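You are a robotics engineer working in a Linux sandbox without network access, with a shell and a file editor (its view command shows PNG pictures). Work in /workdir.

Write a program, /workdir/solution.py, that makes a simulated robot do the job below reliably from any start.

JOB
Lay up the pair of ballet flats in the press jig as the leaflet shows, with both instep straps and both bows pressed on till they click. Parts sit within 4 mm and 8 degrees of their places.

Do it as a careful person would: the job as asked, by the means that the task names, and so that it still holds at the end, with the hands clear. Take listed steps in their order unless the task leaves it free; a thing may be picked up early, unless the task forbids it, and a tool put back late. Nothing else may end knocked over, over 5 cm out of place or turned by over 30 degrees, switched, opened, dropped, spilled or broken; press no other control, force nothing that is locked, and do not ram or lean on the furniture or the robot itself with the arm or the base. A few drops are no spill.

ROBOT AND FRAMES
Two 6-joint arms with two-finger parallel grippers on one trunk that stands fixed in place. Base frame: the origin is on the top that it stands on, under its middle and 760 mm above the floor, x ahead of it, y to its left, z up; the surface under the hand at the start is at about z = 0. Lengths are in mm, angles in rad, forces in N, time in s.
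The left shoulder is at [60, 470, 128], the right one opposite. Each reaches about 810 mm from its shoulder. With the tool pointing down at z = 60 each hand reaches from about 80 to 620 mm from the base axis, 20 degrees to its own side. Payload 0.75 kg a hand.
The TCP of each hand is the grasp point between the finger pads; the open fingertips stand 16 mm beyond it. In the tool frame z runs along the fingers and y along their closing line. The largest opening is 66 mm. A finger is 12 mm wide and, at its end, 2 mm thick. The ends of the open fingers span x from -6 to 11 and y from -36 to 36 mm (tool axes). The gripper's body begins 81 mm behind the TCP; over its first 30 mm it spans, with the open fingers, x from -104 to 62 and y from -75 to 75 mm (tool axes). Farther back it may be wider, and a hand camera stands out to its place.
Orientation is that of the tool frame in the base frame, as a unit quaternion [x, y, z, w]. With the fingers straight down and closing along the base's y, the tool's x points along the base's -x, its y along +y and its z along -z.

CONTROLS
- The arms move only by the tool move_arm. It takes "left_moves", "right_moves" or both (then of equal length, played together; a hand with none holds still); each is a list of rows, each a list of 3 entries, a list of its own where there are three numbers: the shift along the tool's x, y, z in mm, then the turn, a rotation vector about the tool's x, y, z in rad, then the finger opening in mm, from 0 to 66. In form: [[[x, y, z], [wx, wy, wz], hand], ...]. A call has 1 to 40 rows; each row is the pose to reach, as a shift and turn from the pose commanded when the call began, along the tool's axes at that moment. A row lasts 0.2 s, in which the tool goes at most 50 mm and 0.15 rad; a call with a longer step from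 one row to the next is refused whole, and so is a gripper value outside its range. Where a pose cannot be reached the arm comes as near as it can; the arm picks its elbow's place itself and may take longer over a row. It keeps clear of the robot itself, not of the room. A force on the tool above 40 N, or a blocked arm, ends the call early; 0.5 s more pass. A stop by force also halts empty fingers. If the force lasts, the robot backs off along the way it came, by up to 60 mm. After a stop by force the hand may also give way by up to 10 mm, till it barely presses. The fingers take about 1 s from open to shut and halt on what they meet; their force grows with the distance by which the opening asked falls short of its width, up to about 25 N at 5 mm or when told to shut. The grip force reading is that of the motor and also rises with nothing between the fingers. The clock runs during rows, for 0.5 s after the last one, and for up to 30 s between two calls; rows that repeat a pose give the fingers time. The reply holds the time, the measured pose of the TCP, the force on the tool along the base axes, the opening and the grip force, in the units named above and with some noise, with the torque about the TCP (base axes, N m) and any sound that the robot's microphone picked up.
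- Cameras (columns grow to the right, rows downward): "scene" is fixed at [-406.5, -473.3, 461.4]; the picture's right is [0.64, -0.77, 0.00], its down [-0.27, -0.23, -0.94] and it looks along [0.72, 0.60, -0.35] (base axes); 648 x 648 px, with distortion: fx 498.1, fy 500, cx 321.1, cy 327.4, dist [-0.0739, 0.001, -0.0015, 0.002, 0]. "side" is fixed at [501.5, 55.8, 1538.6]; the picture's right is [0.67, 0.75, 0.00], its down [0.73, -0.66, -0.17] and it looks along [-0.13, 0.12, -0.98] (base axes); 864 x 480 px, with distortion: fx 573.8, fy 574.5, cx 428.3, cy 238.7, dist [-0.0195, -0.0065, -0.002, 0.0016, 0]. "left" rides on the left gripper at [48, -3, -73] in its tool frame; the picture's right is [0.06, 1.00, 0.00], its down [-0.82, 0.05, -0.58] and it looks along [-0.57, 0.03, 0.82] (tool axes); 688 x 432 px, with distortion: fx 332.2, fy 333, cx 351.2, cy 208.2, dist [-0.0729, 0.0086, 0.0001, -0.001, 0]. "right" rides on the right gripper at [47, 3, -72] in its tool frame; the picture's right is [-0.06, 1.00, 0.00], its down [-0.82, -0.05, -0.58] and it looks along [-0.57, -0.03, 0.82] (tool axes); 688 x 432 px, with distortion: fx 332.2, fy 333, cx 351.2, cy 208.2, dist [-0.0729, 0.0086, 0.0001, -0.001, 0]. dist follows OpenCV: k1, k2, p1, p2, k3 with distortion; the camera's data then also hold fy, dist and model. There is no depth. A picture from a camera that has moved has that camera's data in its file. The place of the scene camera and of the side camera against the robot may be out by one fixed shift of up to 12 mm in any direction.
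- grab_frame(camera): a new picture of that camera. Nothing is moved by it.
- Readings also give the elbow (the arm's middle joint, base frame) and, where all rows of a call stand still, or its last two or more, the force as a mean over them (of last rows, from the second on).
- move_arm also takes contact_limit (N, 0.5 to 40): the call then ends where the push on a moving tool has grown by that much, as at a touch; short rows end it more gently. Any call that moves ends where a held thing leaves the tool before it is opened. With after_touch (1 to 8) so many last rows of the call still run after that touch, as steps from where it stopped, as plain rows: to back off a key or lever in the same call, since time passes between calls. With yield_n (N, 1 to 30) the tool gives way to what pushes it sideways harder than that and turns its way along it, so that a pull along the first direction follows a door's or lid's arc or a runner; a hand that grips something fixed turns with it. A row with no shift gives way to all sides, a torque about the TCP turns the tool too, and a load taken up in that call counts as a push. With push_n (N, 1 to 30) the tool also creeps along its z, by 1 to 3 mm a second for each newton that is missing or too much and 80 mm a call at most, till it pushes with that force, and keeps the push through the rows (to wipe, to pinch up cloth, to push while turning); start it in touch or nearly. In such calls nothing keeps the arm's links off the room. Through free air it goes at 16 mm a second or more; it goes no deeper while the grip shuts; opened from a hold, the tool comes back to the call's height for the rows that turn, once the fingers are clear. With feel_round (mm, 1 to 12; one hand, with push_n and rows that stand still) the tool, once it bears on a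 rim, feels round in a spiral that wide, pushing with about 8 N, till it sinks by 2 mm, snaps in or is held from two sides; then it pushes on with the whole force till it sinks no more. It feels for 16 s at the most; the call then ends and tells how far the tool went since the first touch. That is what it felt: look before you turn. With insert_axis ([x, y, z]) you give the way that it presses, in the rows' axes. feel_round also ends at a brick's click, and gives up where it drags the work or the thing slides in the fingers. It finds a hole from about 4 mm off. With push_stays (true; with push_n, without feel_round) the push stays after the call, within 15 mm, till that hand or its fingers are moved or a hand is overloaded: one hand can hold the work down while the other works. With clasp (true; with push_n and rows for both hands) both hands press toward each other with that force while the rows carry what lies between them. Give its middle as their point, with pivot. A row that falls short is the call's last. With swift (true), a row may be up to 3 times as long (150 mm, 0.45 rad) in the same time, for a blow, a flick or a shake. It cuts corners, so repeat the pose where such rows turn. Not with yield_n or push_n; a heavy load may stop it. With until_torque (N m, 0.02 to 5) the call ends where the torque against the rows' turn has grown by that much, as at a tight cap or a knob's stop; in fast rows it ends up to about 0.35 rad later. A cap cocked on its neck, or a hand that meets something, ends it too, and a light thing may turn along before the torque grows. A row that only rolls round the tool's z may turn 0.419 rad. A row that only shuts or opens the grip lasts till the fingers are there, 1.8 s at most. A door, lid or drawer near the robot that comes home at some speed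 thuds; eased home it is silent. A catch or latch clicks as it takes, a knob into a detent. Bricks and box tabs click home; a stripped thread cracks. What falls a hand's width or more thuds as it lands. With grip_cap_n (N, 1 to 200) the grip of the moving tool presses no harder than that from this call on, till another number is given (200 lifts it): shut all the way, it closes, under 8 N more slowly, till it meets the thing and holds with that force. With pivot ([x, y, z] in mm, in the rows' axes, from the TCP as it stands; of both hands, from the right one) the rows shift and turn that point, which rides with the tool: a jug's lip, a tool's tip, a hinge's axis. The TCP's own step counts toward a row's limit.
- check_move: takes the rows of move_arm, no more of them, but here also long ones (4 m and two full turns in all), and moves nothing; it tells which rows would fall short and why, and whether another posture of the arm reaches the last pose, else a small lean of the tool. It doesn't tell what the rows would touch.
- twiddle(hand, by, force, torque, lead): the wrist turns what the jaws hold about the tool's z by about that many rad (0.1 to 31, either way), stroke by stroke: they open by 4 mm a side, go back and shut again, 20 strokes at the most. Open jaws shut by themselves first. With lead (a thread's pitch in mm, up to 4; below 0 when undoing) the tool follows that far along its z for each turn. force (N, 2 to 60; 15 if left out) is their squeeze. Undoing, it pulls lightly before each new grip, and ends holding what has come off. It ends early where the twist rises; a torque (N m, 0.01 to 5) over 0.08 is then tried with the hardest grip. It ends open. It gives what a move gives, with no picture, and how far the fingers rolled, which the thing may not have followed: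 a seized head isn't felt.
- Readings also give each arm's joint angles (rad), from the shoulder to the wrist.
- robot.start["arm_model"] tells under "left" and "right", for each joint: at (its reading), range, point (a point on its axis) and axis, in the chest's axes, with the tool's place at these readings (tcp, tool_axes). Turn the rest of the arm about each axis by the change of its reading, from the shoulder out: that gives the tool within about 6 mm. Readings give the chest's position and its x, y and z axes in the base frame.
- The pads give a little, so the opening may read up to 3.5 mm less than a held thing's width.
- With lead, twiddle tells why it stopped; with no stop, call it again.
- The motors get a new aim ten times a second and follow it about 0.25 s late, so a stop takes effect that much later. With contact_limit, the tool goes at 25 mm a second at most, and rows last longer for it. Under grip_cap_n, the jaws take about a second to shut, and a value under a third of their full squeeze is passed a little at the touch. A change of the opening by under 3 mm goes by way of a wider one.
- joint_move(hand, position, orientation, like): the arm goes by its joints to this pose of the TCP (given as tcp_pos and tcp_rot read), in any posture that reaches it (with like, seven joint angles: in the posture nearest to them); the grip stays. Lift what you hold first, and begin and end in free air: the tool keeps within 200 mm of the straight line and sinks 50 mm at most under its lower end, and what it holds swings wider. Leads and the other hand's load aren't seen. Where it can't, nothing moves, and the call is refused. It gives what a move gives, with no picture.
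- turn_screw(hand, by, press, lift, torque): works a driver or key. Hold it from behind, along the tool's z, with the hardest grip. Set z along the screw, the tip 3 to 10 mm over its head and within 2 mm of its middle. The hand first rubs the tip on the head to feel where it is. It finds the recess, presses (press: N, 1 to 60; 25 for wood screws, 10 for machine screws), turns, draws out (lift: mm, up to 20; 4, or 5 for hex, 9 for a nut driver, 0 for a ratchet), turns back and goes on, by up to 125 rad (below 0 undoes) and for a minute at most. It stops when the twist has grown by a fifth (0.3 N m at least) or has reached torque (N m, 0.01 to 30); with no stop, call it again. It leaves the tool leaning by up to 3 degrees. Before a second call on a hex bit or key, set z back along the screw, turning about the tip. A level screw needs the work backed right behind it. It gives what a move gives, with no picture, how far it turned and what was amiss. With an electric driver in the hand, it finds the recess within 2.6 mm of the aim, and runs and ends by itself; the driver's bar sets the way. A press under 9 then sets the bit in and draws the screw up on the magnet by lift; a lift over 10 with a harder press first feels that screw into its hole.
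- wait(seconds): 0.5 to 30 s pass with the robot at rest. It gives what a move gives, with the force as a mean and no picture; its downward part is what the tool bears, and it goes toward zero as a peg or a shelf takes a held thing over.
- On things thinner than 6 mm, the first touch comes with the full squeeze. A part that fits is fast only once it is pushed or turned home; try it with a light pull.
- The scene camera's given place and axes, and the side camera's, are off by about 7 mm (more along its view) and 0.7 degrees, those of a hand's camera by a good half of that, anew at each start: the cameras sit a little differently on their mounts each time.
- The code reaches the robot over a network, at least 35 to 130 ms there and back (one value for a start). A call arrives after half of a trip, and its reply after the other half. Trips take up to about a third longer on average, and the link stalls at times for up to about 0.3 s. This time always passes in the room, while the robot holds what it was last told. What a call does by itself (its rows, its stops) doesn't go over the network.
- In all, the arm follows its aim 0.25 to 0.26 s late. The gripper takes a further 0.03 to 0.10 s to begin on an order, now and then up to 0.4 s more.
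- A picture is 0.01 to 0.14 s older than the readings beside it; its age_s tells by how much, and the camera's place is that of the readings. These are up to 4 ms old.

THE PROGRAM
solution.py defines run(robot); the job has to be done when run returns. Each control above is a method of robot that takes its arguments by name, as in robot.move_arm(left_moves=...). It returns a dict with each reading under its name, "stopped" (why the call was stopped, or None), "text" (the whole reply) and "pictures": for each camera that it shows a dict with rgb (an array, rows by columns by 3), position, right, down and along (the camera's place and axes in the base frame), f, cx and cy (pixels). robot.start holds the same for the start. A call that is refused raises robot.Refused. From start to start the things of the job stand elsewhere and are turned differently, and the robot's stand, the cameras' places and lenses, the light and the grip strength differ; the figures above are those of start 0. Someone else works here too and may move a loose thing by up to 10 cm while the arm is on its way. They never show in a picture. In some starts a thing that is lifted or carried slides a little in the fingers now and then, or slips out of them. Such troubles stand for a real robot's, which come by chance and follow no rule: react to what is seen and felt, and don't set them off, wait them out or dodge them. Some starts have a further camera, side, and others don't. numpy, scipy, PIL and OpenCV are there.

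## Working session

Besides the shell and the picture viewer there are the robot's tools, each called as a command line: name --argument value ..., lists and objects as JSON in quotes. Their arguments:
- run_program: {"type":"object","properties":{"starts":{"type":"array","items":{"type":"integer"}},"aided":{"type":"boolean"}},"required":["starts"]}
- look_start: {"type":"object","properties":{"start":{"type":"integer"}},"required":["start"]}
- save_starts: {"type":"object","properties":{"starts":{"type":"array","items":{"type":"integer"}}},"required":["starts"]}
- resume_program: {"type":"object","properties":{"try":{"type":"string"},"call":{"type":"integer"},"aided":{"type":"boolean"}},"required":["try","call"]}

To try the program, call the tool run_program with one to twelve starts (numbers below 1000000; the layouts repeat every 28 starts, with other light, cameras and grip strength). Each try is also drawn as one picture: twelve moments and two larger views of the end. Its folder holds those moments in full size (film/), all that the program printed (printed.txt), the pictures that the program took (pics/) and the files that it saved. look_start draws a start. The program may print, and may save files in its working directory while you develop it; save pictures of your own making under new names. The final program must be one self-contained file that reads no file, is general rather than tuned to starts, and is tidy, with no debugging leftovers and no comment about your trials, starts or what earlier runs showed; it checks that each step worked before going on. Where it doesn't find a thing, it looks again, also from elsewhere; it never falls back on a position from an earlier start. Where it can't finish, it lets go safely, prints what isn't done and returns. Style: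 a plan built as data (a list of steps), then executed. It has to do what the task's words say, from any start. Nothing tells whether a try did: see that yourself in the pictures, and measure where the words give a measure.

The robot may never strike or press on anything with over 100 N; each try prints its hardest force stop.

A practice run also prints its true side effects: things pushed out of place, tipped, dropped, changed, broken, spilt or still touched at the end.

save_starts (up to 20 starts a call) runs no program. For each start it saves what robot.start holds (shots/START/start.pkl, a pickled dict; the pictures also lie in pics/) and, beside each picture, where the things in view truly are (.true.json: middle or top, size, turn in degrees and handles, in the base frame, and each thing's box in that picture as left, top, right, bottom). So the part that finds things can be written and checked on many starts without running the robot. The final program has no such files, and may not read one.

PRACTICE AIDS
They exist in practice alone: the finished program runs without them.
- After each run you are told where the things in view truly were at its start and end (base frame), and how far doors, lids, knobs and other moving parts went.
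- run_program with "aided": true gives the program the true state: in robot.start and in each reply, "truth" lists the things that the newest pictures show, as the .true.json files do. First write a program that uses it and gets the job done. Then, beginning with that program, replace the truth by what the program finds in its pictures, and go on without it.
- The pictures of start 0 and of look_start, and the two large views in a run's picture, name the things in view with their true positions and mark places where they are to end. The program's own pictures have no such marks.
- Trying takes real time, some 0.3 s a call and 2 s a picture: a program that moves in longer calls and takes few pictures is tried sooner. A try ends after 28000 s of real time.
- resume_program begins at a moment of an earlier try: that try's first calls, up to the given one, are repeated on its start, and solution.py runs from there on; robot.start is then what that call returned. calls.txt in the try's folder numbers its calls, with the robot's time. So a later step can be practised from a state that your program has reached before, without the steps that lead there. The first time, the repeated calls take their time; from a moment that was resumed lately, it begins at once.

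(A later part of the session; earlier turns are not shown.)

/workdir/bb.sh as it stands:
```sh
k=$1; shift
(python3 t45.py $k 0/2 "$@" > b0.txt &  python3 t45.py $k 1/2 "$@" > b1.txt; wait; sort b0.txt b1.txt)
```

```bash
cd /workdir; head -c 29000 src/l_*
```

```text
# ---------------------------------------------------------------- the work

HOVER = 15.0
PRESS_TRIES = [(0, 0), (0, 0), (1.2, 0), (-1.2, 0), (0, 1.1), (0, -1.1), (2.3, 0), (-2.3, 0), (1.3, 1.3), (-1.3, -1.3),
               (1.3, -1.3), (-1.3, 1.3)]
BENCH = Thing("bench", 1, pose())

# The action names a method of the worker; that makes one try and returns the steps that are to take this one's place.
Step = collections.namedtuple("Step", "action kind side", defaults=("", 0))


class Aim(collections.namedtuple("Aim", "base place stop")):
    """A place in the frame of another thing, and the height there below which no fingertip can go."""

    @property
    def target(self):
        return self.base.pose @ self.place

    def tool(self, load):
        T = self.target @ inv(load.pose)
        tips = carry(inv(self.base.pose) @ T, FINGERTIP + [[-5, 0, 0], [5, 0, 0]])
        return raised(T, max(self.stop + 0.4 - tips[:, 2].min(), 0))

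    def turned_to(self, thing):
        """The same aim turned half round, if the thing is the same either way and lies nearer to that."""
        turned = thing.kind in SAME_TURNED_ROUND and (inv(self.target) @ thing.pose)[0, 0] < 0
        return self._replace(place=self.place @ flat(0, 0, 0, np.pi * turned))

    def miss(self, arm):
        return misfit(arm.load, arm.tool @ arm.load.pose, self.target)[0]


class Worker:
    def __init__(self, robot):
        self.robot, self.world, self.dice = robot, World(), np.random.default_rng(1)
        self.arms = {hand: Arm(robot, self.world, hand) for hand in HANDS}
        self.casts, self.laid, self.phantoms = {}, {}, collections.defaultdict(list)
        self.bow_upside_down, self.work_disturbed = False, False

    def known(self, kind):
        return [thing for thing in self.world.all_of(kind) if thing not in self.laid.values()]

    def use(self, arm):
        """Gets the other arm out of the way."""
        for other in self.arms.values():
            if other is not arm:
                other.park()
        return arm

    # ------------------------------------------------------------ looking

    def look(self, arm, but=()):
        """Takes a picture, and with the known things in it makes sure of where the hand is."""
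        picture = Picture(arm.picture(), self.casts[arm.hand])
        sight = Sight(self.world, arm.hand, arm.q, picture, arm.width, self.dice)
        sight.follow_all(but)
        return sight

    def look_round(self, arm, turn):
        """Takes pictures all round an arm's base and of the middle of the bench, and finds the camera's mount."""
        side, shots = SIDE[arm.hand], []
        views = [down(*shoulder(arm.hand)[:2] + 190 * np.array([np.cos(b), np.sin(b)]), 325, b, -0.21)
                 for b in np.radians([-35, -70, -105, 0, 35, 70, 105]) * side + turn]
        views[3:3] = [down(230, 130 * side, 200, -0.44 * side), down(310, 190 * side, 170, -1.4 * side)]
        for T in views:
            arm.go_near(T)
            shots.append((arm.picture(), arm.q, arm.width))
        arm.set_opening(30)
        shots.append((arm.picture(), arm.q, arm.width))
        arm.set_opening(WIDE_OPEN)
        self.casts[arm.hand] = cast = np.median([unit(Picture.bench_colour(data["rgb"])) for data, _, _ in shots], 0)
        fingers = [(Picture(data, cast), Marks.of_fingers(opening)) for data, _, opening in (shots[5], shots[-1])]
        self.world.mounts[arm.hand] = fit_mount(fingers, arm.given_mount)
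        return [Sight(self.world, arm.hand, q, Picture(data, cast), opening, self.dice) for data, q, opening in shots[:-1]]

    def view_of(self, arm, point, height):
        out = point[:2] - shoulder(arm.hand)[:2]
        distance = np.linalg.norm(out)
        r = np.clip(distance - 0.3 * height + 25, 170, 640 - 0.65 * height)
        tilt = np.clip(np.arctan2(distance - r + 48, height + 73) - 0.32, -0.3, 0.3)
        return down(*shoulder(arm.hand)[:2] + out * r / distance, height, np.arctan2(out[1], out[0]), tilt)

    def nearest_arm(self, point):
        return self.arms["left" if point[1] > 0 else "right"]

    def search_views(self, side, around):
        """Ever more views of the bench: first round a place where a thing was, then of all that the arms can reach."""
        if around is not None:
            arm = self.nearest_arm(around)
            yield arm, self.view_of(arm, around, 240)
            for angle in np.arange(4) * np.pi / 2:
                yield arm, self.view_of(arm, around + 85 * np.array([np.cos(angle), np.sin(angle), 0]), 170)
        for hand in HANDS[::side]:
            for radius, bearings in ((500, range(-100, 61, 20)), (270, range(105, -106, -35))):
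                for b in np.radians(bearings) * SIDE[hand]:
                    point = shoulder(hand) + radius * np.array([np.cos(b), np.sin(b), 0]) + self.dice.uniform(-30, 30, 3)
                    yield self.arms[hand], self.view_of(self.arms[hand], point, 180)

    def look_closely(self, arm, thing, yaw, but=()):
        """Looks at a thing from above, towards this yaw, and drawn back so that all of it shows."""
        size = thing.size.max()
        middle = carry(thing.pose, (0, 0, thing.size[2] / 3))
        self.use(arm).go_near(down(*middle + [0, 0, 61 + 0.3 * size], yaw) @ pose((10 + 0.25 * size, 0, 0)))
        return self.look(arm, but)

    def looks_round(self, arm, thing, but=()):
        """Close sights of a thing from ever more sides."""
        out = thing.pose[:2, 3] - shoulder(arm.hand)[:2]
        bearing = np.arctan2(out[1], out[0])
        first = np.sign(wrap(heading(arm.tool) + np.pi - bearing)) or 1
        for turn in (0.7, -0.7, 1.7, -1.7, 0):
            with contextlib.suppress(Mishap):
                yield self.look_closely(arm, thing, bearing + first * turn, but)

    def examine(self, guess):
        """Looks closely at what may be a stray part; returns the way in which it lies, if any, with these sights."""
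        def near(points):
            return np.linalg.norm(points[:, :2] - guess.pose[:2, 3], axis=1) < 15 + 0.2 * guess.size.max()

        sights = list(itertools.islice(self.looks_round(self.nearest_arm(guess.pose[:3, 3]), guess), 3))
        found = strays(sights, guess.kind, guess.side, near)[:1]
        return [(sights, stray) for stray in found if stray.quality > 0.8 * LOOKS[guess.kind].quality]

    def loose(self, kind, side):
        return [thing for thing in self.known(kind) if thing.side == side or kind not in HANDED]

    def is_missing(self, kind, side):
        if kind in SEATS and kind not in HANDED:
            return len(self.world.all_of(kind)) < 2
        return not self.loose(kind, side)

    def in_the_open(self, points):
        return on_work_area(points) & (cell_distance(self.world, ring(points[:, :2], 0)) > 8)

    def search(self, kind, side):
        """Looks till a missing thing shows clearly; a doubtful one is taken only if there is no better anywhere."""
        examined, doubtful, clear = list(self.phantoms[kind]), [], 0.95 * LOOKS[kind].quality
        for arm, T in self.search_views(side, self.world.lost.get(kind)):
            with contextlib.suppress(Mishap):
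                self.use(arm).go_near(T)
                sight = self.look(arm)
                if kind not in SEATS:
                    discover([sight], kind)
                for guess in strays([sight], kind, side, self.in_the_open)[:3] if kind in SEATS else ():
                    if guess.quality > 0.68 * clear and all(gap(guess.pose, T) > 15 for T in examined):
                        examined.append(guess.pose)
                        doubtful += self.examine(guess)
                        if doubtful and doubtful[-1][1].quality > clear:
                            adopt(*doubtful.pop())
                            break
            if not self.is_missing(kind, side):
                break
        if doubtful and self.is_missing(kind, side):
            adopt(*max(doubtful, key=lambda entry: entry[1].quality))
        if not self.is_missing(kind, side):
            self.world.lost.pop(kind, None)

    def find(self, kind, side):
        """A thing of this kind that is not laid yet: the one already at work on, else the one farthest to this side."""
        for thing in self.loose(kind, side):
            if thing.failures > 2:
                self.phantoms[kind].append(thing.pose)
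                self.world.lose(thing, thing.pose[:3, 3])
        if self.is_missing(kind, side):
            self.search(kind, side)
        if not self.loose(kind, side):
            self.phantoms[kind].clear()
            for thing in self.known(kind):
                self.world.forget(thing)
            raise NotFound(f"no {kind} is to be seen")
        return max(self.loose(kind, side), key=lambda thing: (thing.handled, thing.pose[1, 3] * side))

    def sits(self, thing, aim, slack, arm=None):
        """Whether a part is seen to sit in its place; what seems amiss is looked at from further sides."""
        aim, seen = aim.turned_to(thing), 0
        for sight in self.looks_round(arm or self.nearest_arm(aim.target[:3, 3]), thing, [thing]):
            seen += sight.follow(thing, SLID)
            across, high = misfit(thing, thing.pose, aim.target)
            if seen >= 2 and across < 2.2 + slack and high < 2.0 + slack:
                return True
        if not seen:
            self.world.lose(thing, thing.pose[:3, 3])
        return False

    # ------------------------------------------------------------ picking up and putting down

    def pick(self, thing, hold):
        arm = self.use(hold.arm)
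        try:
            self.reach_for(thing, hold)
            self.grasp(thing, hold)
        except Mishap:
            self.world.failed_holds.append((arm.hand, thing.pose @ hold.tool))
            thing.failures += 1
            raise
        self.world.take(arm.hand, arm.q, thing)
        arm.load, arm.hold, arm.held_width = thing, hold, arm.width
        self.centre_between_fingers(thing, hold)
        arm.rise(40)
        if thing.kind in LARGE_KINDS:
            self.look_with_load(arm)

    def reach_for(self, thing, hold):
        """Makes sure of a thing's place from ever nearer, and brings the open fingers exactly above their hold."""
        arm, grip, size = hold.arm, hold.grip, thing.size[0]
        over = max(thing.size[2] - grip.z, 0) + HOVER - 3
        arm.go_near(drawn_back(thing.pose @ hold.tool, 45 + 0.3 * size) @ pose((10 + 0.25 * size, 0, 0)))
        self.make_out(arm, thing, SLID, SHIFTED)
        arm.approach(arm.with_headroom(drawn_back(thing.pose @ hold.tool, over)), from_afar=True)
        self.make_out(arm, thing, SLID)
        arm.set_opening(grip.width + grip.gape)
        for turn in range(5):
            across, high = misfit(thing, drawn_back(arm.tool, -over) @ inv(hold.tool), thing.pose)
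            if across < 1.2 + 0.15 * turn and high < 6:
                break
            arm.approach(drawn_back(thing.pose @ hold.tool, over))

    def make_out(self, arm, thing, *extras):
        sight = self.look(arm, [thing])
        if not sight.follow(thing, *extras):
            self.world.lose(thing, thing.pose[:3, 3])
            raise Mishap(f"the {thing.kind} is not where it was")
        if thing.strayed and sight.shows_underside(thing):
            self.world.turn_over(thing)
            raise Mishap(f"the {thing.kind} lies upside down")

    def grasp(self, thing, hold):
        """Comes down round a thing and shuts the fingers; a thin one is taken with the tips on what lies under it."""
        arm, grip, T = hold.arm, hold.grip, thing.pose @ hold.tool
        thing.handled, thing.relayed = True, False
        self.come_down(arm, drawn_back(T, 0.8 if grip.top - grip.z > 2.45 else -2.2))
        if arm.tool[2, 3] - T[2, 3] > 5:
            trouble = "the fingers do not get down round"
        else:
            arm.set_opening(0)
            trouble = None if -4.5 < arm.width - grip.width < 2.5 else f"the fingers shut to {arm.width:.0f} mm on"
        if trouble or self.world.clicked:
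            self.world.loosen(thing, SLID)
            arm.set_opening(max(grip.width + grip.gape, arm.width + 6))
            raise Mishap(f"{trouble or 'there is no need to lift'} the {thing.kind}")

    @staticmethod
    def come_down(arm, T):
        """Lowers the fingers till their height is right, or till they touch."""
        extra, free = 0.0, arm.push
        for _ in range(4):
            arm.lower(drawn_back(T, extra))
            miss = arm.tool[2, 3] - T[2, 3]
            if miss < 0.7 or arm.push > free + 5:
                break
            extra -= miss

    def centre_between_fingers(self, thing, hold):
        across = int(abs(hold.grip.turn) > 1)
        squeezed, held = spread(0.4, 0.3, 0.015, 0.05), spread(50, 50, 1, 0.015)
        squeezed[1 - across], held[1 - across], held[3 + across] = 2.0, 0.4, 0.02
        self.world.loosen(thing, squeezed)
        self.world.pin(thing, inv(hold.tool), held)

    def look_with_load(self, arm):
        if not arm.holds_load:
            raise Mishap(f"the {arm.load.kind} slipped out of the fingers")
        sight = self.look(arm)
        if not sight.follow(arm.load, SLID, SWUNG):
            raise Mishap(f"the {arm.load.kind} does not show in the fingers")
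        return sight

    def bring_near(self, arm, aim):
        arm.go_near(raised(aim.tool(arm.load), 70) @ pose((25, 0, 0)))
        fit = self.look_with_load(arm).fits.get(aim.base)
        if fit and fit.count > 50 and fit.quality < 0.3:
            self.work_disturbed = True
            raise Mishap(f"the {aim.base.kind} is not where it was")

    def line_up(self, arm, aim, from_afar):
        """Brings the load exactly above its aim."""
        arm.approach(raised(aim.tool(arm.load), HOVER), from_afar)
        self.look_with_load(arm)
        for turn in range(7):
            if aim.miss(arm) < 0.45 + 0.07 * turn:
                break
            arm.approach(raised(aim.tool(arm.load), HOVER))

    def put(self, arm, aim):
        """Brings the load down onto its aim, and sees that it has got there."""
        self.bring_near(arm, aim)
        for attempt in range(5):
            self.line_up(arm, aim, attempt == 0)
            arm.lower(aim.tool(arm.load))
            self.look_with_load(arm)
            if aim.miss(arm) < 1.2 + 0.3 * attempt:
                return
            arm.rise(HOVER + 10)
        raise Mishap(f"the {arm.load.kind} does not come to its place")

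    def press_on(self, arm, aim):
        """Presses the load onto its aim till it clicks; where it does not, tries again a little to the side."""
        self.bring_near(arm, aim)
        may_be_upside_down = arm.load.kind == "bow" and arm.load.strayed
        for attempt, (x, y) in enumerate(PRESS_TRIES[:4] if may_be_upside_down else PRESS_TRIES):
            beside = aim._replace(place=aim.place @ flat(x, y))
            self.line_up(arm, beside, attempt == 0)
            T = beside.tool(arm.load)
            for depth in range(0, 17, 2):
                arm.lower(raised(T, -depth))
                if self.world.clicked or arm.push > 17:
                    break
            if not self.world.clicked:
                self.work_disturbed = True
                arm.wait(1.0)
                arm.lower(raised(T, 2))
                arm.wait(0.5)
            if self.world.clicked:
                return
            arm.rise(HOVER + 10)
        self.bow_upside_down = may_be_upside_down and not self.world.clicked
        raise Mishap(f"the {arm.load.kind} does not click")

    def release(self, arm, target):
        """Lets go of the load, which should come to rest at the target's height, and backs off upwards."""
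        thing, arm.load = arm.load, None
        self.world.leave(arm.hand, arm.q, thing)
        thing.pose = raised(thing.pose, target[2, 3] - thing.pose[2, 3])
        self.world.loosen(thing, spread(0.8, 0.6, 0.02, 0.02))
        arm.set_opening(arm.width + 11)
        self.back_off(arm)

    @staticmethod
    def back_off(arm):
        arm.rise(arm.with_headroom(drawn_back(arm.tool, 35))[2, 3] - arm.tool[2, 3])
        if arm.width < WIDE_OPEN - 3:
            arm.set_opening(WIDE_OPEN)

    def relay(self, thing, target):
        """Sets a thing down, as upright as can be, on a free spot from which an arm can bring it to its target."""
        arms, tool = list(self.arms.values()), tool_on_part(thing, GRIPS[thing.kind][0], 0, 0)
        layers = sorted(arms, key=lambda arm: pose_cost(arm, thing, target @ tool, 0, False))
        layers = layers[:1] + [arm for arm in layers[1:] if pose_cost(arm, thing, target @ tool, 0, False) < 5]
        hold, spot = best_relay(holds_of(arms, thing, grips_of(thing), FETCHING_TILTS), thing, layers)
        if not hold:
            thing.failures += 1
            raise Mishap(f"the {thing.kind} cannot be fetched from where it lies")
        self.pick(thing, hold)
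        self.put(hold.arm, Aim(BENCH, spot, 0))
        self.release(hold.arm, spot)
        if thing.topple and thing.kind not in SNAPPING:
            self.world.lose(thing, spot[:3, 3])
        elif thing.topple:
            self.world.forget(thing)
            thing = come_to_rest(thing)
            self.world.add(hold.arm.hand, hold.arm.q, thing, spread(3, 0.4, 0.01, 0.05))
        thing.handled = thing.relayed = True

    def transfer(self, thing, hold, aim, slack):
        arm, snaps = hold.arm, thing.kind in SNAPPING
        self.pick(thing, hold)
        (self.press_on if snaps else self.put)(arm, aim)
        self.release(arm, aim.target)
        if not snaps and not self.sits(thing, aim, slack, arm):
            raise Mishap(f"the {thing.kind} does not sit in its place")

    def set_aside(self, arm):
        """Sets the load down on a free spot; since it may have swung in the fingers, it goes there high up."""
        thing, high = arm.load, 50 + 0.5 * arm.load.size.max()
        spots = sorted(free_spots([arm], thing)[:400], key=lambda entry: entry[0] + gap(entry[1], arm.tool) / 100)[:30]
        spot = min(spots, key=lambda entry: entry[0] + pose_cost(arm, thing, entry[1] @ arm.hold.tool, arm.width))[1]
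        thing.pose = inv(arm.hold.tool)
        T = Aim(BENCH, spot, 0).tool(thing)
        arm.rise(40)
        arm.go_near(raised(arm.tool, high - 30))
        arm.go_near(raised(T, high + 20))
        for height in np.arange(1, high, 5)[::-1]:
            arm.lower(raised(T, height))
            if arm.push > 11:
                break
        self.release(arm, spot)
        self.world.lose(thing, spot[:3, 3])

    def recover(self):
        """After a mishap: sets aside what is still held, notes what has fallen, and gets the hands clear."""
        for arm in self.arms.values():
            for last in (False, False, True):
                with contextlib.suppress(Mishap):
                    if arm.load:
                        arm.wait(1.0)
                        if arm.holds_load and not last:
                            self.set_aside(arm)
                            break
                        self.world.lose(arm.load, arm.tool[:3, 3])
                        arm.load = None
                    if not arm.parked:
                        self.back_off(arm)
                    break
        self.work_disturbed |= self.world.clicked

    # ------------------------------------------------------------ the steps

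    def aim_of(self, step):
        seat = SEATS[step.kind]
        base = self.laid.get((seat.base, step.side)) or self.find(seat.base, step.side)
        return Aim(base, place_of(step.kind, step.side), seat.stop)

    def cover(self, step, covered):
        for kind in COVERS.get(step.kind, ()):
            self.laid[kind, step.side].covered = covered

    def bring_along(self, thing):
        """What has clicked onto an upper is wherever that is."""
        for kind in SNAPPING if thing.kind == "upper" else ():
            if (kind, thing.side) in self.laid:
                place = lie_of(thing.kind, thing.side, thing.topple) @ place_of(kind, thing.side)
                self.world.seat(self.laid[kind, thing.side], thing, place, SEATED)

    def note_laid(self, step, thing):
        self.cover(step, True)
        self.laid[step.kind, step.side], self.world.clicked, self.world.failed_holds = thing, False, []
        self.bring_along(thing)
        return []

    def checks_due(self):
        """Steps that check all laid parts that show, for when something may have shifted the work."""
        self.work_disturbed = False
        return [Step("check", *key) for key, thing in self.laid.items() if not thing.covered]

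    def survey(self, step, slack):
        self.world.wipe()
        for arm in self.arms.values():
            arm.rise(max(290 - arm.tool[2, 3], 10))
            arm.park()
        sights = [sight for arm in self.arms.values() for sight in self.look_round(self.use(arm), 0.2 * np.sin(10 * slack))]
        take_stock(sights)
        for hand in HANDS:
            if agreement([sight for sight in sights if sight.hand == hand]) < 0.7 - slack / 2:
                raise Mishap(f"the pictures of the {hand} camera do not agree")
        return []

    def locate(self, step, slack):
        self.find(step.kind, 1)
        return []

    def lay(self, step, slack):
        """Makes one move with a part: into its place if it can go there at once, else to where it can."""
        aim, thing = self.aim_of(step), self.find(step.kind, step.side)
        off = misfit(thing, thing.pose, aim.turned_to(thing).target)[0]
        if self.world.clicked if step.kind in SNAPPING else off < 4 and not thing.topple and self.sits(thing, aim, slack):
            return self.note_laid(step, thing)
        thing = self.find(step.kind, step.side)
        self.bring_along(thing)
        on_work = over(self.world.all_of("jig"), 15)(thing.middle[None])[0]
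        if self.work_disturbed and not on_work:
            return self.checks_due() + [step]
        if self.bow_upside_down and step.kind == "bow":
            thing.topple, self.bow_upside_down = thing.topple or UPSIDE_DOWN, False
        self.work_disturbed |= on_work and off > 12
        direct = not thing.topple and not (self.work_disturbed and step.kind in COVERS)
        holds = holds_of(list(self.arms.values()), thing, GRIPS[step.kind][:1], TILTS) if direct else []
        choice = best_transfer(holds, thing, aim.target)
        if not choice or choice[0].cost > (20 if thing.relayed else 10):
            self.relay(thing, aim.target)
            return [step]
        self.transfer(thing, choice[0], aim._replace(place=aim.place @ choice[1]), slack)
        return self.note_laid(step, thing)

    def check(self, step, slack):
        """Has a laid part laid anew if it is clearly out of its place; what has clicked is fast unless it has popped."""
        fast = step.kind in SNAPPING and not self.world.popped
        if fast or self.sits(self.laid[step.kind, step.side], self.aim_of(step), slack + 1.4):
            return []
        del self.laid[step.kind, step.side]
        self.cover(step, False)
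        return [step._replace(action="lay")]

    def withdraw(self, step, slack):
        for arm in self.arms.values():
            arm.park()
        return []
```

```bash
cd /workdir; cat src/j_*; cat mk.py devwrap.py; cat t36.py rp.py t44.py
```

```text
# ---------------------------------------------------------------- moving an arm

FINGERTIP = np.array([3.0, 0.0, 15.7])
WIDE_OPEN = 66.0
JOINTS = np.arange(6)
# By how much each joint comes to rest beyond its order when it has turned forwards (first row) or backwards, and by
# how much more the shoulder does so for each mm that the arm reaches out.
JOINT_LAG = np.array([[-1, -4, 1, -3, -6, -2.7], [1.3, -1, 15.6, 3.7, 4, 2.8]]) / 1e3
SHOULDER_LAG = np.outer([20.5, 72], JOINTS == 1) / 1e6
RUN_UP = np.array([0.012, 0.016, 0.018, 0.022, 0.016, 0.024])


class Mishap(Exception):
    """A step did not go as it should, and may be tried again."""


class Refusal(Mishap):
    """The robot has refused a move."""


class NotFound(Mishap):
    """A thing has been sought all over the bench in vain."""


def down(x, y, z, yaw=0.0, tilt=0.0):
    """A pose with the fingers downwards; the camera looks towards the yaw, and the tilt swings the tips that way."""
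    return pose((x, y, z), rot_z(yaw) @ rot_y(-tilt) @ TOOL_DOWN)


def raised(T, by):
    return pose(T[:3, 3] + [0, 0, by], T[:3, :3])


def drawn_back(T, by):
    """A pose of the tool moved up, as steeply as can be while the fingers slide along what lies between them."""
    return pose(T[:3, 3] + by * unit([0, 0, 1] - T[2, 1] * T[:3, 1]), T[:3, :3])


class Arm:
    """One arm. Its joints stick and lag, so exact poses are always approached the same way, from above."""

    def __init__(self, robot, world, hand):
        self.robot, self.world, self.hand = robot, world, hand
        self.load, self.hold, self.held_width = None, None, 0.0
        self.parked, self.at_rest, self.refused = False, False, []
        self.backwards, self.trims = np.zeros(6, int), np.zeros((2, 6))
        self.read(robot.start)
        self.given_mount = inv(self.reading) @ given_pose(robot.start["pictures"][hand])

    def listen(self, reply):
        heard = " ".join(line for line in reply["text"].lower().splitlines() if line.startswith("heard"))
        for word in re.findall(r"snap|click|pop", heard):
            self.world.clicked = word != "pop"
            self.world.popped |= word == "pop"
        return reply

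    def read(self, reply):
        self.listen(reply)
        rotation = Rotation.from_quat(reply[self.hand + "_tcp_rot"]).as_matrix()
        self.reading = pose(reply[self.hand + "_tcp_pos"], rotation)
        self.q, self.at_rest = inverse(self.hand, self.reading), False
        self.width = reply[self.hand + "_gripper_width"]
        self.push = reply[self.hand + "_wrist_force"][2]

    def picture(self):
        """A picture that belongs to the last readings."""
        if not self.at_rest:
            self.wait(0.5)
        return self.listen(self.robot.grab_frame(camera=self.hand))["pictures"][self.hand]

    def wait(self, seconds):
        self.read(self.robot.wait(seconds=seconds))
        self.at_rest = True

    @property
    def tool(self):
        return self.world.tool(self.hand, self.q)

    @property
    def holds_load(self):
        return self.width > self.held_width - 4

    def joints(self, T):
        q = self.world.joints(self.hand, T)
        if joint_room(q) < -0.02:
            raise Mishap(f"a pose is out of the {self.hand} arm's reach")
        return q

    def set_opening(self, opening):
        row = [[0, 0, 0], [0, 0, 0], float(np.clip(opening, 0, WIDE_OPEN))]
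        self.read(self.robot.move_arm(**{self.hand + "_moves": [row]}))

    def order(self, q):
        T = forward(self.hand, q)
        try:
            reply = self.robot.joint_move(hand=self.hand, position=T[:3, 3].tolist(), like=np.insert(q, 2, 0).tolist(),
                                          orientation=Rotation.from_matrix(T[:3, :3]).as_quat().tolist())
        except self.robot.Refused as refusal:
            self.refused.append(q)
            raise Refusal(f"a move was refused ({refusal})") from None
        self.read(reply)
        self.parked, self.refused = False, [other for other in self.refused if np.abs(q - other).max() > 0.08]
        if reply["stopped"]:
            self.refused += [q] * ("force" in reply["stopped"])
            raise Mishap(f"a move was stopped ({reply['stopped']})")

    def lags(self, q):
        reach = np.linalg.norm(forward(self.hand, q)[:2, 3] - shoulder(self.hand)[:2])
        return JOINT_LAG + SHOULDER_LAG * reach + self.trims

    def send(self, goal):
        """Orders the joints so that they come to rest at these readings."""
        self.backwards = np.where(np.abs(goal - self.q) > 0.004, goal < self.q, self.backwards)
        self.order(goal - self.lags(goal)[self.backwards, JOINTS])

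    def swing(self, goal):
        """Sends the joints on a long way; in stages, if that is refused as one move."""
        try:
            self.send(goal)
        except Refusal:
            for q in np.linspace(self.q, goal, 5)[1:]:
                self.send(q)

    def allows(self, q, margin=0.0):
        """Whether a posture is within the joints' ranges and unlike any that has been refused."""
        return joint_room(q) > margin and all(np.abs(q - other).max() > 0.08 for other in self.refused)

    def within_reach(self, T, radius=None):
        """The joint readings for a pose in free air, drawn towards the middle of the arm's range as far as need be."""
        out = T[:2, 3] - shoulder(self.hand)[:2]
        distance = np.linalg.norm(out)
        for r in np.linspace(min(distance, radius or distance), 300, 40):
            q = self.world.joints(self.hand, pose([*(T[:2, 3] + out * (r / distance - 1)), T[2, 3]], T[:3, :3]))
            if q is not None:
                q[5] = np.clip(q[5], JOINT_LOW[5] + 0.01, JOINT_HIGH[5] - 0.01)
                if self.allows(q) and room_for_arm(self.world, self.hand, q, finger_balls(self.width)) > 0:
                    return q
        return None

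    def rooms(self, postures):
        """How far the arm and its load are from everything else in each of these postures."""
        balls = finger_balls(self.width)
        if self.load:
            balls = np.vstack([balls, load_balls(self.load, self.load.pose)])
        things = [thing for thing in self.world.things if not thing.holder]
        return np.array([min(room_for_arm(self.world, self.hand, q, balls) + 10,
                             room_among(things, placed(self.world.tool(self.hand, q), np.vstack([balls, BODY_BALLS]))))
                         for q in postures])

    def with_headroom(self, T):
        """A pose drawn back as far as the wide open fingers need to clear what stands round."""
        things = [thing for thing in self.world.things if not thing.holder]
        return drawn_back(T, clash(things, placed(T, finger_balls(WIDE_OPEN) + [0, 0, 0, 3])))

    def way_is_clear(self, start, end, margin):
        """Whether a move by the joints keeps this far from everything, or at least gains room towards its middle."""
        room = self.rooms(np.linspace(start, end, 2 + int(np.abs(end - start).max() / 0.06)))
        ramp = np.arange(len(room)) * margin / 5 - 3
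        return (room >= np.minimum(margin, np.minimum(room[0] + ramp, room[-1] + ramp[::-1]))).all()

    def ways_to(self, goal):
        """Rows of postures that lead to a goal, ever higher up and nearer to the arm's base."""
        yield [goal]
        ends = [self.world.tool(self.hand, q) for q in (self.q, goal)]
        above = [self.within_reach(raised(T, max(100 - T[2, 3], 0))) for T in ends]
        for height, radius in ((100, None), (130, None), (170, None), (150, 380), (230, 380), (300, 300), (340, 240)):
            first, last = (self.within_reach(raised(T, max(height - T[2, 3], 0)), radius) for T in ends)
            for way in ([last], [first], [first, last], [above[0], first, last, above[1]]):
                if all(q is not None for q in way):
                    yield way + [goal]

    def travel(self, goal):
        """Goes to these joint readings by the lowest way that is clear."""
        for margin in (22.0, 8.0):
            for way in self.ways_to(goal):
                if all(self.way_is_clear(a, b, margin) for a, b in zip([self.q] + way, way)):
                    for q in way:
                        self.swing(q)
                    return
        raise Mishap(f"the {self.hand} arm finds no clear way")

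    def go_near(self, T):
        """Goes to a pose in free air, or as near to it as reach and room allow."""
        for lift in range(0, 150, 10):
            goal = self.within_reach(raised(T, lift))
            if goal is not None and self.rooms([goal])[0] > 9:
                with contextlib.suppress(Refusal):
                    return self.travel(goal)
        raise Mishap(f"a pose is out of the {self.hand} arm's reach")

    def approach(self, T, from_afar=False):
        """Comes down to a pose with a short run-up in every joint, and learns by how much the joints lag there."""
        q = self.joints(T)
        back = np.linalg.solve(jacobian(self.hand, q), np.r_[T[2, :3], 0, 0, 0]) * 20
        back = np.where(back > 0.003, 1, -1) * np.clip(np.abs(back), RUN_UP, 0.15)
        if from_afar:
            self.trims *= 0.5
        (self.travel if from_afar else self.send)(q + back)
        self.send(q)
        self.wait(0.8)
        if self.push > 11:
            self.refused.append(q)
            raise Mishap(f"the {self.hand} hand touches something")
        self.trims[self.backwards, JOINTS] += 0.7 * (self.q - q)
        self.trims = np.clip(self.trims, -0.02, 0.02)

    def lower(self, T):
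        self.send(self.joints(T))

    def rise(self, by):
        """Draws back upwards; first the joints take up their slack, so that all of them set off together."""
        goal = self.within_reach(drawn_back(self.tool, by))
        if goal is None:
            raise Mishap(f"the {self.hand} arm cannot rise")
        forwards, backwards = self.lags(self.q)
        share = 0.5 - np.clip((goal - self.q) / 0.02, -0.42, 0.42)
        self.order(self.q - forwards - share * (backwards - forwards))
        self.send(goal)

    def park(self):
        if not self.parked:
            self.go_near(down(260, 470 * SIDE[self.hand], 300))
            self.parked = True
# mk.py final | mk.py STEPS [RESUME] [extra file / settings]
import sys,glob,os
src=''.join(open(f).read() for f in sorted(glob.glob('/workdir/src/*.py')))
if sys.argv[1]=='final': open('/workdir/solution.py','w').write(src)
else:
    res=eval(sys.argv[2]) if len(sys.argv)>2 else None
    extra=''.join((open(a).read() if os.path.exists(a) else a)+'\n' for a in sys.argv[3:])
    open('/workdir/solution.py','w').write(src+f'\nSTEPS={int(sys.argv[1])}\nRESUME={res!r}\n'+open('/workdir/devwrap.py').read()+'\n'+extra)


# ================= dev only
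import pickle, time, os, sys, traceback
np.set_printoptions(precision=2, suppress=True, linewidth=220)
NAMES = {'low heel': 'heel', 'steel shank': 'shank', 'forefoot cushion': 'cushion', 'gel heel pad': 'gel', 'instep strap': 'strap', 'white bow': 'bow'}
class Spy:
    def __init__(s, robot):
        s.robot, s.start, s.Refused, s.log, s.n, s.truth, s.sight, s.npic = robot, robot.start, robot.Refused, [], 0, None, None, 0
        s.worker, s.step, s.dropped = None, None, {}
        s.dice = np.random.default_rng(int(abs(robot.start['left_tcp_pos'][0] * 1000 + robot.start['right_tcp_pos'][1] * 10)) + globals().get('SEED', 0))
    def __getattr__(s, name):
        if name.startswith('__'): raise AttributeError(name)
        def call(**kw):
            s.flush()
            s.n += 1
            try: r = getattr(s.robot, name)(**kw)
            except s.Refused as e:
                s.log.append((name, kw, str(e))); print('   REFUSED', s.n, name, e); raise
            if r.get('truth'): s.truth = r['truth']
            if name == 'grab_frame' and 'heard' in r['text']: print('   !! heard in picture', s.n)
            c = dict(r)
            if name == 'grab_frame':
                s.npic += 1
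                c['pictures'] = {k: dict(v, rgb=cv2.imencode('.jpg', v['rgb'][..., ::-1], [1, 97, cv2.IMWRITE_JPEG_SAMPLING_FACTOR, cv2.IMWRITE_JPEG_SAMPLING_FACTOR_444])[1]) for k, v in r['pictures'].items()}
            else:
                extra = [l for l in r['text'].split('\n') if not l.startswith(('left_', 'right_', 'chest', 'clock', 'left joints', 'right joints', 'truth', 'stops so far'))]
                if extra or r['stopped']: print('   !!', s.n, name, extra or r['stopped'])
            s.log.append((name, kw, c))
            return r
        return call
    def flush(s):
        if s.sight is not None:
            S, n, tag = s.sight; s.sight = None
            print(f'   pic{n} c{s.n} {tag} ' + ' '.join(f"{t.kind}{'*' if t is S.load else ''}:{f.quality:.2f}/{f.count}/{f.surprise:.0f}/{f.jump:.0f}" for t, f in S.fits.items()))
            if DRAW: RECORDS.append(record(S, n, tag, s))
            if DRAW: cv2.imwrite(f'o{n:03d}.jpg', overlay_of(S, f'{n} {tag}'), [1, 90])
RECORDS = []
def record(S, n, tag, spy):
    items = []
    for t in S.things:
        if S.share_shown(t) > 0.02:
            f = S.fits.get(t); items.append(dict(kind=t.kind, side=t.side, topple=t.topple, T=S.expected(t), q=f.quality if f else 0, n=f.count if f else 0, held=bool(t.holder), sur=getattr(f, 'surprise', 99), covered=t.covered))
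    return dict(n=n, call=spy.n, tag=tag, cast=S.cast, mount=S.world.mounts[S.hand], opening=S.opening, items=items, camera=S.camera)
def overlay_of(S, txt):
    im = np.ascontiguousarray(np.clip(S.picture.rgb[..., ::-1], 0, 255).astype(np.uint8))
    for t, f in S.fits.items():
        if f.count:
            for u in S.picture.pixels(carry(f.pose, f.marks.points))[::2]:
                cv2.circle(im, (int(u[0] * 8), int(u[1] * 8)), 5, (0, 255, 255) if t is S.load else (0, 255, 0), -1, cv2.LINE_AA, 3)
    im = cv2.rotate(im, cv2.ROTATE_180); cv2.putText(im, txt, (5, 20), 0, 0.6, (0, 255, 255), 2); return im
DRAW = True
VERBOSE = True
_look, _send, _open = Worker.look, Arm.send, Arm.set_opening
def look(self, arm, *a, **k):
    S = _look(self, arm, *a, **k); S.load = arm.load; S.cast = self.casts[arm.hand]; S.opening = arm.width; self.robot.sight = (S, self.robot.npic, sys._getframe(1).f_code.co_name + '<' + sys._getframe(2).f_code.co_name); return S
def send(self, q):
    try: _send(self, q)
    finally:
        if VERBOSE and sys._getframe(1).f_code.co_name in ('lower', 'rise'):
            T = self.tool; want = self.world.tool(self.hand, q)
            print(f'     c{self.robot.n} {self.hand[0]} {sys._getframe(1).f_code.co_name:6s} tip', carry(T, FINGERTIP).round(1), 'off', (T[:3, 3] - want[:3, 3]).round(1), 'dq', ((self.q - q) * 1000).round().astype(int), f'F{self.push:.0f} w{self.width:.1f}')
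def opening(self, w):
    T0 = self.tool; _open(self, w)
    if VERBOSE: print(f'     c{self.robot.n} open {w:.0f} -> {self.width:.1f} moved', (self.tool[:3, 3] - T0[:3, 3]).round(1), f'F{self.push:.0f}')
_lose = World.lose
def lose(self, thing, around): print('   LOST', thing.kind, np.round(around)); _lose(self, thing, around)
def tell(t): return f'{t.kind}{t.side:+d} top{t.topple} {carry(t.pose, (0, 0, t.size[2] / 2)).round(1)} yaw {np.degrees(heading(t.pose)):.0f} lean {np.degrees(lean(t.pose)):.0f} q{t.quality:.2f}'
def truth_near(w, kind, p):
    c = [e for k, e in true_things(w.robot.truth) if k == kind]
    if not c or p is None: return ''
    e = min(c, key=lambda e: np.hypot(*(np.array(e['centre'][:2]) - p[:2])))
    return f"TRUE {e['centre']} {e['yaw'] + 90} tilt {e['tilt']}"
_search = Worker.search
def search(self, kind, side):
    n = self.robot.npic; had = list(self.known(kind)); t0 = time.process_time()
    try: return _search(self, kind, side)
    finally:
        self.robot.flush(); new = [t for t in self.known(kind) if t not in had]
        print('   SEARCH', kind, self.robot.npic - n, f'views cpu {time.process_time() - t0:.0f}:', *map(tell, new), truth_near(self, kind, new[0].pose[:3, 3] if new else self.world.lost.get(kind)))
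_strays = strays
def strays(sights, kind, side, within):
    out = _strays(sights, kind, side, within)
    if out: print('     strays', len(sights), *[tell(t) + ';' for t in out[:4]])
    return out
_relay = Worker.relay
def relay(self, thing, target): print('   RELAY', tell(thing)); _relay(self, thing, target)
_pick = Worker.pick
def pick(self, thing, hold):
    print('     hold', hold.arm.hand, f'cost {hold.cost:.1f}', np.round(hold.grip, 1).tolist(), 'lean %.0f' % np.degrees(np.pi - lean(thing.pose @ hold.tool)))
    w = self; d = w.robot.dice; hold.arm.doom = None
    if d.random() < (DROPS.get(thing.kind, 0) if isinstance(DROPS, dict) else DROPS) and getattr(w.robot, 'dropped', {}).get(w.robot.step, 0) < DROPS_A_STEP: hold.arm.doom = d.choice(DROP_AT)
    _pick(self, thing, hold)
World.lose, Worker.search, Worker.relay, Worker.pick = lose, search, relay, pick
DROPS, DROPS_A_STEP, DROP_AT = 0, 1, ['lift', 'lift', 'way', 'way', 'over']
def drop(arm, how):
    d = arm.robot.dice; arm.doom = None
    arm.robot.dropped = dict(getattr(arm.robot, 'dropped', {})); arm.robot.dropped[arm.robot.step] = arm.robot.dropped.get(arm.robot.step, 0) + 1
    T = arm.tool @ pose(FINGERTIP) @ pose(rotation=rot_y(d.normal() * (0.25 if arm.load.size[0] < 100 else 0.06))) @ pose(-FINGERTIP)
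    q = arm.within_reach(T)
    if q is not None: _send(arm, q)
    print('   DROP', arm.load.kind, how, carry(arm.tool, FINGERTIP).round())
    _open(arm, arm.width + 6); _open(arm, 0)
    raise Mishap('dropped on purpose')
_rise, _travel, _line_up = Arm.rise, Arm.travel, Worker.line_up
def rise(self, by):
    _rise(self, by)
    if self.load and getattr(self, 'doom', None) == 'lift': drop(self, 'lift')
def travel(self, goal):
    if self.load and getattr(self, 'doom', None) == 'way':
        T0, T1 = self.tool, self.world.tool(self.hand, goal); u = self.robot.dice.uniform(0.2, 1)
        T = self.world.tool(self.hand, self.q + u * (goal - self.q)); self.doom = None
        self.go_near(raised(T, max(0, 85 - T[2, 3]))); drop(self, 'way')
    _travel(self, goal)
def line_up(self, arm, aim, from_afar):
    _line_up(self, arm, aim, from_afar)
    if getattr(arm, 'doom', None) == 'over': drop(arm, 'over')
Arm.rise, Arm.travel, Worker.line_up = rise, travel, line_up
_appr = Arm.approach
def approach(self, T, *a, **k):
    _appr(self, T, *a, **k)
    if VERBOSE: print(f'     c{self.robot.n} approach off', (self.tool[:3, 3] - T[:3, 3]).round(1), 'yaw %.1f' % (1000 * wrap(heading(self.tool) - heading(T))), 'trim', (self.trims[self.backwards, JOINTS] * 1000).round().astype(int), f'F{self.push:.0f}')
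_sits = Worker.sits
def sits(self, thing, aim, slack, arm=None):
    n = self.robot.npic; r = _sits(self, thing, aim, slack, arm); self.robot.flush()
    print('   sits', thing.kind, r, self.robot.npic - n, '%.1f %.1f' % misfit(thing, thing.pose, aim.turned_to(thing).target), truth_near(self, thing.kind, thing.pose[:3, 3])); return r
Worker.sits = sits
Worker.look, Arm.send, Arm.set_opening, Arm.approach = look, send, opening, approach
def true_things(truth):
    out = []
    for t in truth or []:
        n = t['name']; k = NAMES.get(n) or n.split()[-1]
        out.append((k, t))
    return out
def show_truth(w, kind, side):
    t = w.laid.get((kind, side))
    if t is None or not w.robot.truth: return
    c = [e for k, e in true_things(w.robot.truth) if k == kind]
    if c:
        e = min(c, key=lambda e: np.hypot(*(np.array(e['centre'][:2]) - t.pose[:2, 3])))
        print('   TRUE', kind, e['centre'], 'yaw', e['yaw'], 'tilt', e.get('tilt'), e.get('foot_top_z'), 'est', t.pose[:3, 3].round(1), '%.1f %.1f' % (np.degrees(heading(t.pose)), np.degrees(lean(t.pose))))
def dump(w):
    spy = w.robot
    w.robot = None
    for a in w.arms.values(): a.robot = None
    b = {'worker': {k: v for k, v in w.__dict__.items() if k not in ('world', 'arms', 'laid')},
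         'world': {k: v for k, v in w.world.__dict__.items() if k != 'things'}, 'things': [t.__dict__ for t in w.world.things],
         'laid': {k: w.world.things.index(t) for k, t in w.laid.items() if t in w.world.things},
         'arms': {h: {k: v for k, v in a.__dict__.items() if k not in ('world', 'load', 'hold')} for h, a in w.arms.items()}, 'n': spy.n, 'npic': spy.npic}
    b = pickle.dumps(b)
    w.robot = spy
    for a in w.arms.values(): a.robot = spy
    return b
def restore(w, b):
    b = pickle.loads(b); spy = w.robot
    w.__dict__.update(b['worker']); w.world.__dict__.update(b['world']); w.world.things = []
    for d in b['things']:
        t = Thing(d['kind'], d['side'], d['pose']); t.__dict__.update(d); w.world.things.append(t)
    w.laid = {k: w.world.things[i] for k, i in b['laid'].items()}
    for h, a in w.arms.items(): a.__dict__.update(b['arms'][h]); a.robot = spy
    if not hasattr(w, 'v2'):
        for t in w.world.things:
            if t.kind == 'tray' and t.pose[1, 3] < 0 and abs(heading(t.pose)) < 1.5:
                _, sl = w.world.slot(t), np.zeros((6, len(w.world.covariance))); sl[:, w.world.slot(t)] = adjoint(flat(0, 0, 0, np.pi)); w.world.change_frame(t, t.pose @ flat(0, 0, 0, np.pi), sl, None)
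    w.robot = spy; spy.n, spy.npic = b['n'], b['npic']
SNAPS = {}
T0 = time.time()
def wrap_step(name):
    inner = getattr(Worker, name)
    def outer(w, step, slack):
        spy = w.robot; spy.flush()
        key = (step.kind, step.side) if name == 'lay' else tuple(step)
        if key not in SNAPS and name != 'survey': SNAPS[key] = dump(w)
        if spy.step != key: print(f"STEP {step.kind if name == 'lay' else name + ':' + step.kind} {step.side} call {spy.n} real {time.time() - T0:.0f} cpu {time.process_time():.0f}")
        spy.step = key
        out = inner(w, step, slack); spy.flush()
        if name == 'survey': print('STOCK', *[f'{t.kind}({t.pose[0,3]:.0f},{t.pose[1,3]:.0f})q{t.quality:.2f}' for t in w.world.things])
        if name == 'lay' and step not in out: show_truth(w, step.kind, step.side)
        if out and out != [step]: print('   THEN', '; '.join(map(told, out)))
        return out
    setattr(Worker, name, outer)
for name in ('survey', 'locate', 'lay', 'check', 'withdraw'): wrap_step(name)
def run(robot):
    spy = Spy(robot)
    if RESUME: spy.start = pickle.load(open(f'/workdir/runs/{RESUME[0]}/calls.pkl', 'rb'))['start']
    w = Worker(spy); w.v2 = True; plan = PLAN if STEPS >= 18 else PLAN[:STEPS + 3]
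    try:
        if RESUME:
            restore(w, pickle.load(open(f'/workdir/runs/{RESUME[0]}/snaps.pkl', 'rb'))[RESUME[1]])
            plan = plan[PLAN.index(Step(*(('lay',) + RESUME[1])[-3:])):]
            spy.log = [None] * spy.n
        if 'experiment' in globals():
            if not RESUME: carry_out(w, PLAN[:3])
            plan = experiment(w) or []
        left = carry_out(w, plan) + carry_out(w, [Step('withdraw')])
        if left: print('NOT DONE', '; '.join(map(told, left)))
        print(f'END call {spy.n} real {time.time() - T0:.0f} cpu {time.process_time():.0f}')
    except Exception:
        print(traceback.format_exc())
    finally:
        spy.flush()
        pickle.dump(SNAPS, open('snaps.pkl', 'wb')); pickle.dump(RECORDS, open('records.pkl', 'wb'))
        pickle.dump(dict(start=dict(spy.start, pictures={h: dict(spy.start['pictures'][h], rgb=None) for h in HANDS}), log=spy.log), open('calls.pkl', 'wb'))
_print = print
_out = open('log.txt', 'w', buffering=1)
def print(*a, **k):
    _print(*a, **k, file=_out)
    e = sys.exc_info()[1]
    if e is not None and not isinstance(e, Mishap) and sys._getframe(1).f_code.co_name == 'carry_out': _print(traceback.format_exc(), file=_out)
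from rp import *
import re
import rp
rp.strays=strays=_s=rp._strays
def events(pattern,kinds):
    for d in sorted(glob.glob('/workdir/runs/'+pattern)):
        if not os.path.exists(d+'/calls.pkl') or not os.path.exists(d+'/log.txt'): continue
        step=None;pics=[]
        for l in open(d+'/log.txt'):
            m=re.match(r'STEP (\w+) (-?1) ',l)
            if m: step=(m[1],int(m[2]))
            m=re.match(r'\s+pic(\d+) ',l)
            if m: pics.append(int(m[1]))
            m=re.match(r'\s+SEARCH (\w+) (\d+) views.*?: \w+([+-]1) top(\(.*?\)) \[(.*?)\].*?q([\d.]+) (?:TRUE \[(.*?)\] (\S+) tilt (\d+))?',l)
            if m and m[1] in kinds and step:
                yield os.path.basename(d),step,m[1],int(m[3]),pics[-int(m[2]):],np.array(m[5].split(),float),float(m[6]),np.array(m[7].split(','),float) if m[7] else None,m[9]
def prepare(run,step,kind,side,pics):
    w,C=state(run,step)
    for t in w.world.things:
        for k,v in dict(strayed=False).items(): t.__dict__.setdefault(k,v)
    for t in w.known(kind):
        if kind not in HANDED or t.side==side: w.world.forget(t)
    S=sights_of(w,C,pics)
    for n in pics: S[n].follow_all()
    return w,[S[n] for n in pics]
def clearance(world,t):
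    P=carry(t.pose,(t.points-t.points.mean(0))*[0.9,0.9,1]+t.points.mean(0))
    P=np.vstack([P,(P+P.mean(0))/2])
    return (P[:,2]-ground(world.things,P)).min()
def weakest(sights,t):
    w=sights[0].world
    with w.supposing():
        w.add(sights[0].hand,sights[0].q,t,spread(1,1,.02,.02))
        F=[s.fit(t) for s in sights]
    return np.average([f.weakest for f in F],weights=[f.count+1e-6 for f in F]),sum(f.count for f in F)
if __name__=='__main__':
  for run,step,kind,side,pics,p,q,true,tilt in events(sys.argv[1],sys.argv[2].split(',')):
    w,sights=prepare(run,step,kind,side,pics[-3:])
    size=np.ptp(points_of(kind),axis=0).max()
    found=strays(sights,kind,side,lambda P:np.linalg.norm(P[:,:2]-p[:2],axis=1)<15+0.2*size)
    out=[]
    for t in found[:3]:
        out.append('%s q%.2f w%.2f/%d c%.1f'%(t.middle.round(),t.quality,*weakest(sights,t),clearance(w.world,t)))
    print(run,kind,'REAL' if true is not None and np.linalg.norm(true[:2]-p[:2])<16 else '----',tilt,q,*out,sep=' | ',flush=True)
# offline replay of a dev run
import glob,pickle,sys,time,os,builtins
_src=''.join(open(f).read() for f in sorted(glob.glob('/workdir/src/*.py')))
_dev=open('/workdir/devwrap.py').read().split('_print = print')[0]
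open('/workdir/_all.py','w').write(_src+'\n'+_dev)
exec(compile(_src+'\n'+_dev,'/workdir/_all.py','exec'))
from sheet import sheet
DRAW=False;VERBOSE=False
def rundir(name): return sorted(glob.glob(f'/workdir/runs/{name}*'))[-1]
def decode(r):
    r=dict(r)
    if r.get('pictures'): r['pictures']={k:dict(v,rgb=np.ascontiguousarray(cv2.imdecode(v['rgb'],1)[...,::-1])) for k,v in r['pictures'].items()}
    return r
class Done(BaseException): pass
class Fake:
    class Refused(Exception): pass
    def __init__(s,C,n=0): s.start=C['start'];s.log=C['log'];s.i=n
    def __getattr__(s,name):
        if name.startswith('__'): raise AttributeError(name)
        def call(**kw):
            if s.i>=len(s.log): raise Done
            if s.log[s.i][0]!=name:
                if name=='grab_frame':
                    while s.log[s.i][0]!=name: s.i+=1
                else: return s.last
            nm,k,r=s.log[s.i];s.i+=1
            if isinstance(r,str): raise s.Refused(r)
            if name!='grab_frame': s.last=r
            return decode(r)
        return call
def state(name,step):
    d=rundir(name);C=pickle.load(open(d+'/calls.pkl','rb'));S=pickle.load(open(d+'/snaps.pkl','rb'))
    f=Fake(C);spy=Spy(f);w=Worker(spy);restore(w,S[step]);f.i=spy.n;return w,C
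def sights_of(w,C,calls=None):
    """all pictures of a run as sights: {picture number: (sight, call index, truth)}"""
    out={};n=0;last=C['start']
    for i,e in enumerate(C['log']):
        if e is None: continue
        nm,kw,r=e
        if isinstance(r,str): continue
        if nm=='grab_frame':
            n+=1
            if calls is None or n in calls:
                h=kw['camera'];S=Sight(w.world,h,inverse(h,pose(last[h+'_tcp_pos'],Rotation.from_quat(last[h+'_tcp_rot']).as_matrix())),Picture(decode(r)['pictures'][h],w.casts[h]),last[h+'_gripper_width'],w.dice);S.truth=r.get('truth');S.call=i+1;out[n]=S
        else: last=r
    return out
def zoom(S,things,box,k=4,wire=False,rot=True):
    x0,y0,x1,y1=box;W,H=S.picture.size
    im=np.clip(S.picture.rgb[...,::-1],0,255).astype(np.uint8)[::-1,::-1][y0:y1,x0:x1]
    im=cv2.resize(((im/255.)**.7*255).astype(np.uint8),None,fx=k,fy=k,interpolation=cv2.INTER_CUBIC)
    def px(p): return ((np.array([W-1,H-1])-S.picture.pixels(p)-[x0,y0])+.5)*k-.5
    for t in things:
        T=S.expected(t)
        m=Marks.in_sight(S.picture,t.meshes,T,S.others(t),most=600)
        for u in px(carry(T,m.points)): cv2.circle(im,(int(u[0]*8),int(u[1]*8)),9,(0,255,0),-1,cv2.LINE_AA,3)
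    return im
# collects search views with the true place of the stray: python3 t44.py kind pattern
from t36 import *
import copy
kind=sys.argv[1];out=[]
for d in sorted(glob.glob('/workdir/runs/02[3-9]*')+glob.glob('/workdir/runs/03*')):
    if not os.path.exists(d+'/calls.pkl') or not os.path.exists(d+'/snaps.pkl'): continue
    step=None;pics=[];seen=set()
    for l in open(d+'/log.txt'):
        m=re.match(r'STEP (\w+) (-?1) ',l)
        if m: step=(m[1],int(m[2]))
        m=re.match(r'\s+LOST (\w+) \[(.*?)\]',l)
        if m and m[1]==kind: pics=[];around=np.array(m[2].split(),float)
        m=re.match(r'\s+pic(\d+) c\d+ (\S+)',l)
        if m: pics.append((int(m[1]),m[2]))
        m=re.match(r'\s+SEARCH (\w+) (\d+) views.*TRUE \[(.*?)\] (\S+) tilt (\d+)',l)
        if m and m[1]==kind and step and step[0]==kind:
            true=np.array(m[3].split(','),float)
            key=(step,tuple(true))
            if key in seen: continue
            seen.add(key)
            P=pics[-int(m[2]):]
            out.append(dict(run=os.path.basename(d),step=step,true=true,yaw=float(m[4]),tilt=int(m[5]),pics=P[:40]))
pickle.dump(out,open(f'ev_{kind}.pkl','wb'))
for e in out: print(e['run'],e['step'],e['true'],e['tilt'],len(e['pics']),sum(t.startswith('search') for _,t in e['pics']))
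```

```bash
cd /workdir; python3 mk.py 18 None; time ./bb.sh shank
```

```text
025  84 [134. -61.   2.] 0 0.98/0/1 1.2s
025  91 [300. -52.  23.] 0 0.90/0/2 0.97/0/4 1.9s
027  97 [383. 374.   2.] 0 0.99/0/4 1.6s
028  98 [300.  51.  23.] 0 0.78/0/0 1.5s
028 102 [ 301. -283.   20.] 0 0.98/0/2 1.5s
028 105 [345. 228.   2.] 0 0.97/0/1 1.7s
029 103 [ 75. 243.   2.] 0 0.99/0/5 1.5s
029 103 [313. -41.   2.] 0 0.99/0/1 1.4s
029 103 [346. 241.   2.] 0 0.95/0/2  -- /3/3 0.95/0/5 1.6s
029 105 [387. 376.   2.] 0 0.99/0/4 1.6s
029 107 [344. 126.   2.] 0 1.00/0/1 1.8s
029 108 [417. 372.   6.] 10 0.69/1/1  -- /0/1 1.3s
029 109 [299. -50.  23.] 0 0.92/0/2 1.6s
029 110 [399. 272.   2.] 180 0.97/0/6 1.6s
029 111 [299.  53.  23.] 0 0.89/0/2 1.5s
029 112 [135. -86.   2.] 0 0.93/0/5 1.5s
029 112 [397. 440.   2.] 0 1.00/0/5 1.7s
030 108 [ 349. -224.    2.] 0 0.99/0/3 1.5s
030 108 [404. 368.   8.] 0 0.80/0/4 1.4s
030 108 [407. 366.   8.] 0 0.86/0/4 1.4s
030 113 [ 335. -114.    2.] 0 0.98/0/3 1.6s
030 113 [ 336. -121.    2.] 0  -- /0/0 0.98/0/7 1.8s
030 114 [297.  73.  30.] 43 0.40/2/2 0.49/4/4 0.90/0/2 1.7s
030 114 [300. -52.  23.] 0 0.92/0/4 1.9s
030 115 [305. 251.  25.] 5 0.73/0/3 2.1s
030 116 [283. -63.  27.] 180 0.83/0/5 2.2s
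030 116 [384. 300.   2.] 0 0.99/0/6  -- /5/5 1.3s
030 117 [247.  -1.   2.] 0 1.00/0/6 2.0s
030 118 [312. 110.   9.] 15 0.66/0/1  -- /8/8 0.55/2/4 0.00/5/5  -- /5/5  -- /2/2 1.1s
030 119 [396. 236.   2.] 0 0.98/0/3 1.8s
real	0m46.985s
user	1m28.724s
sys	0m0.653s
```

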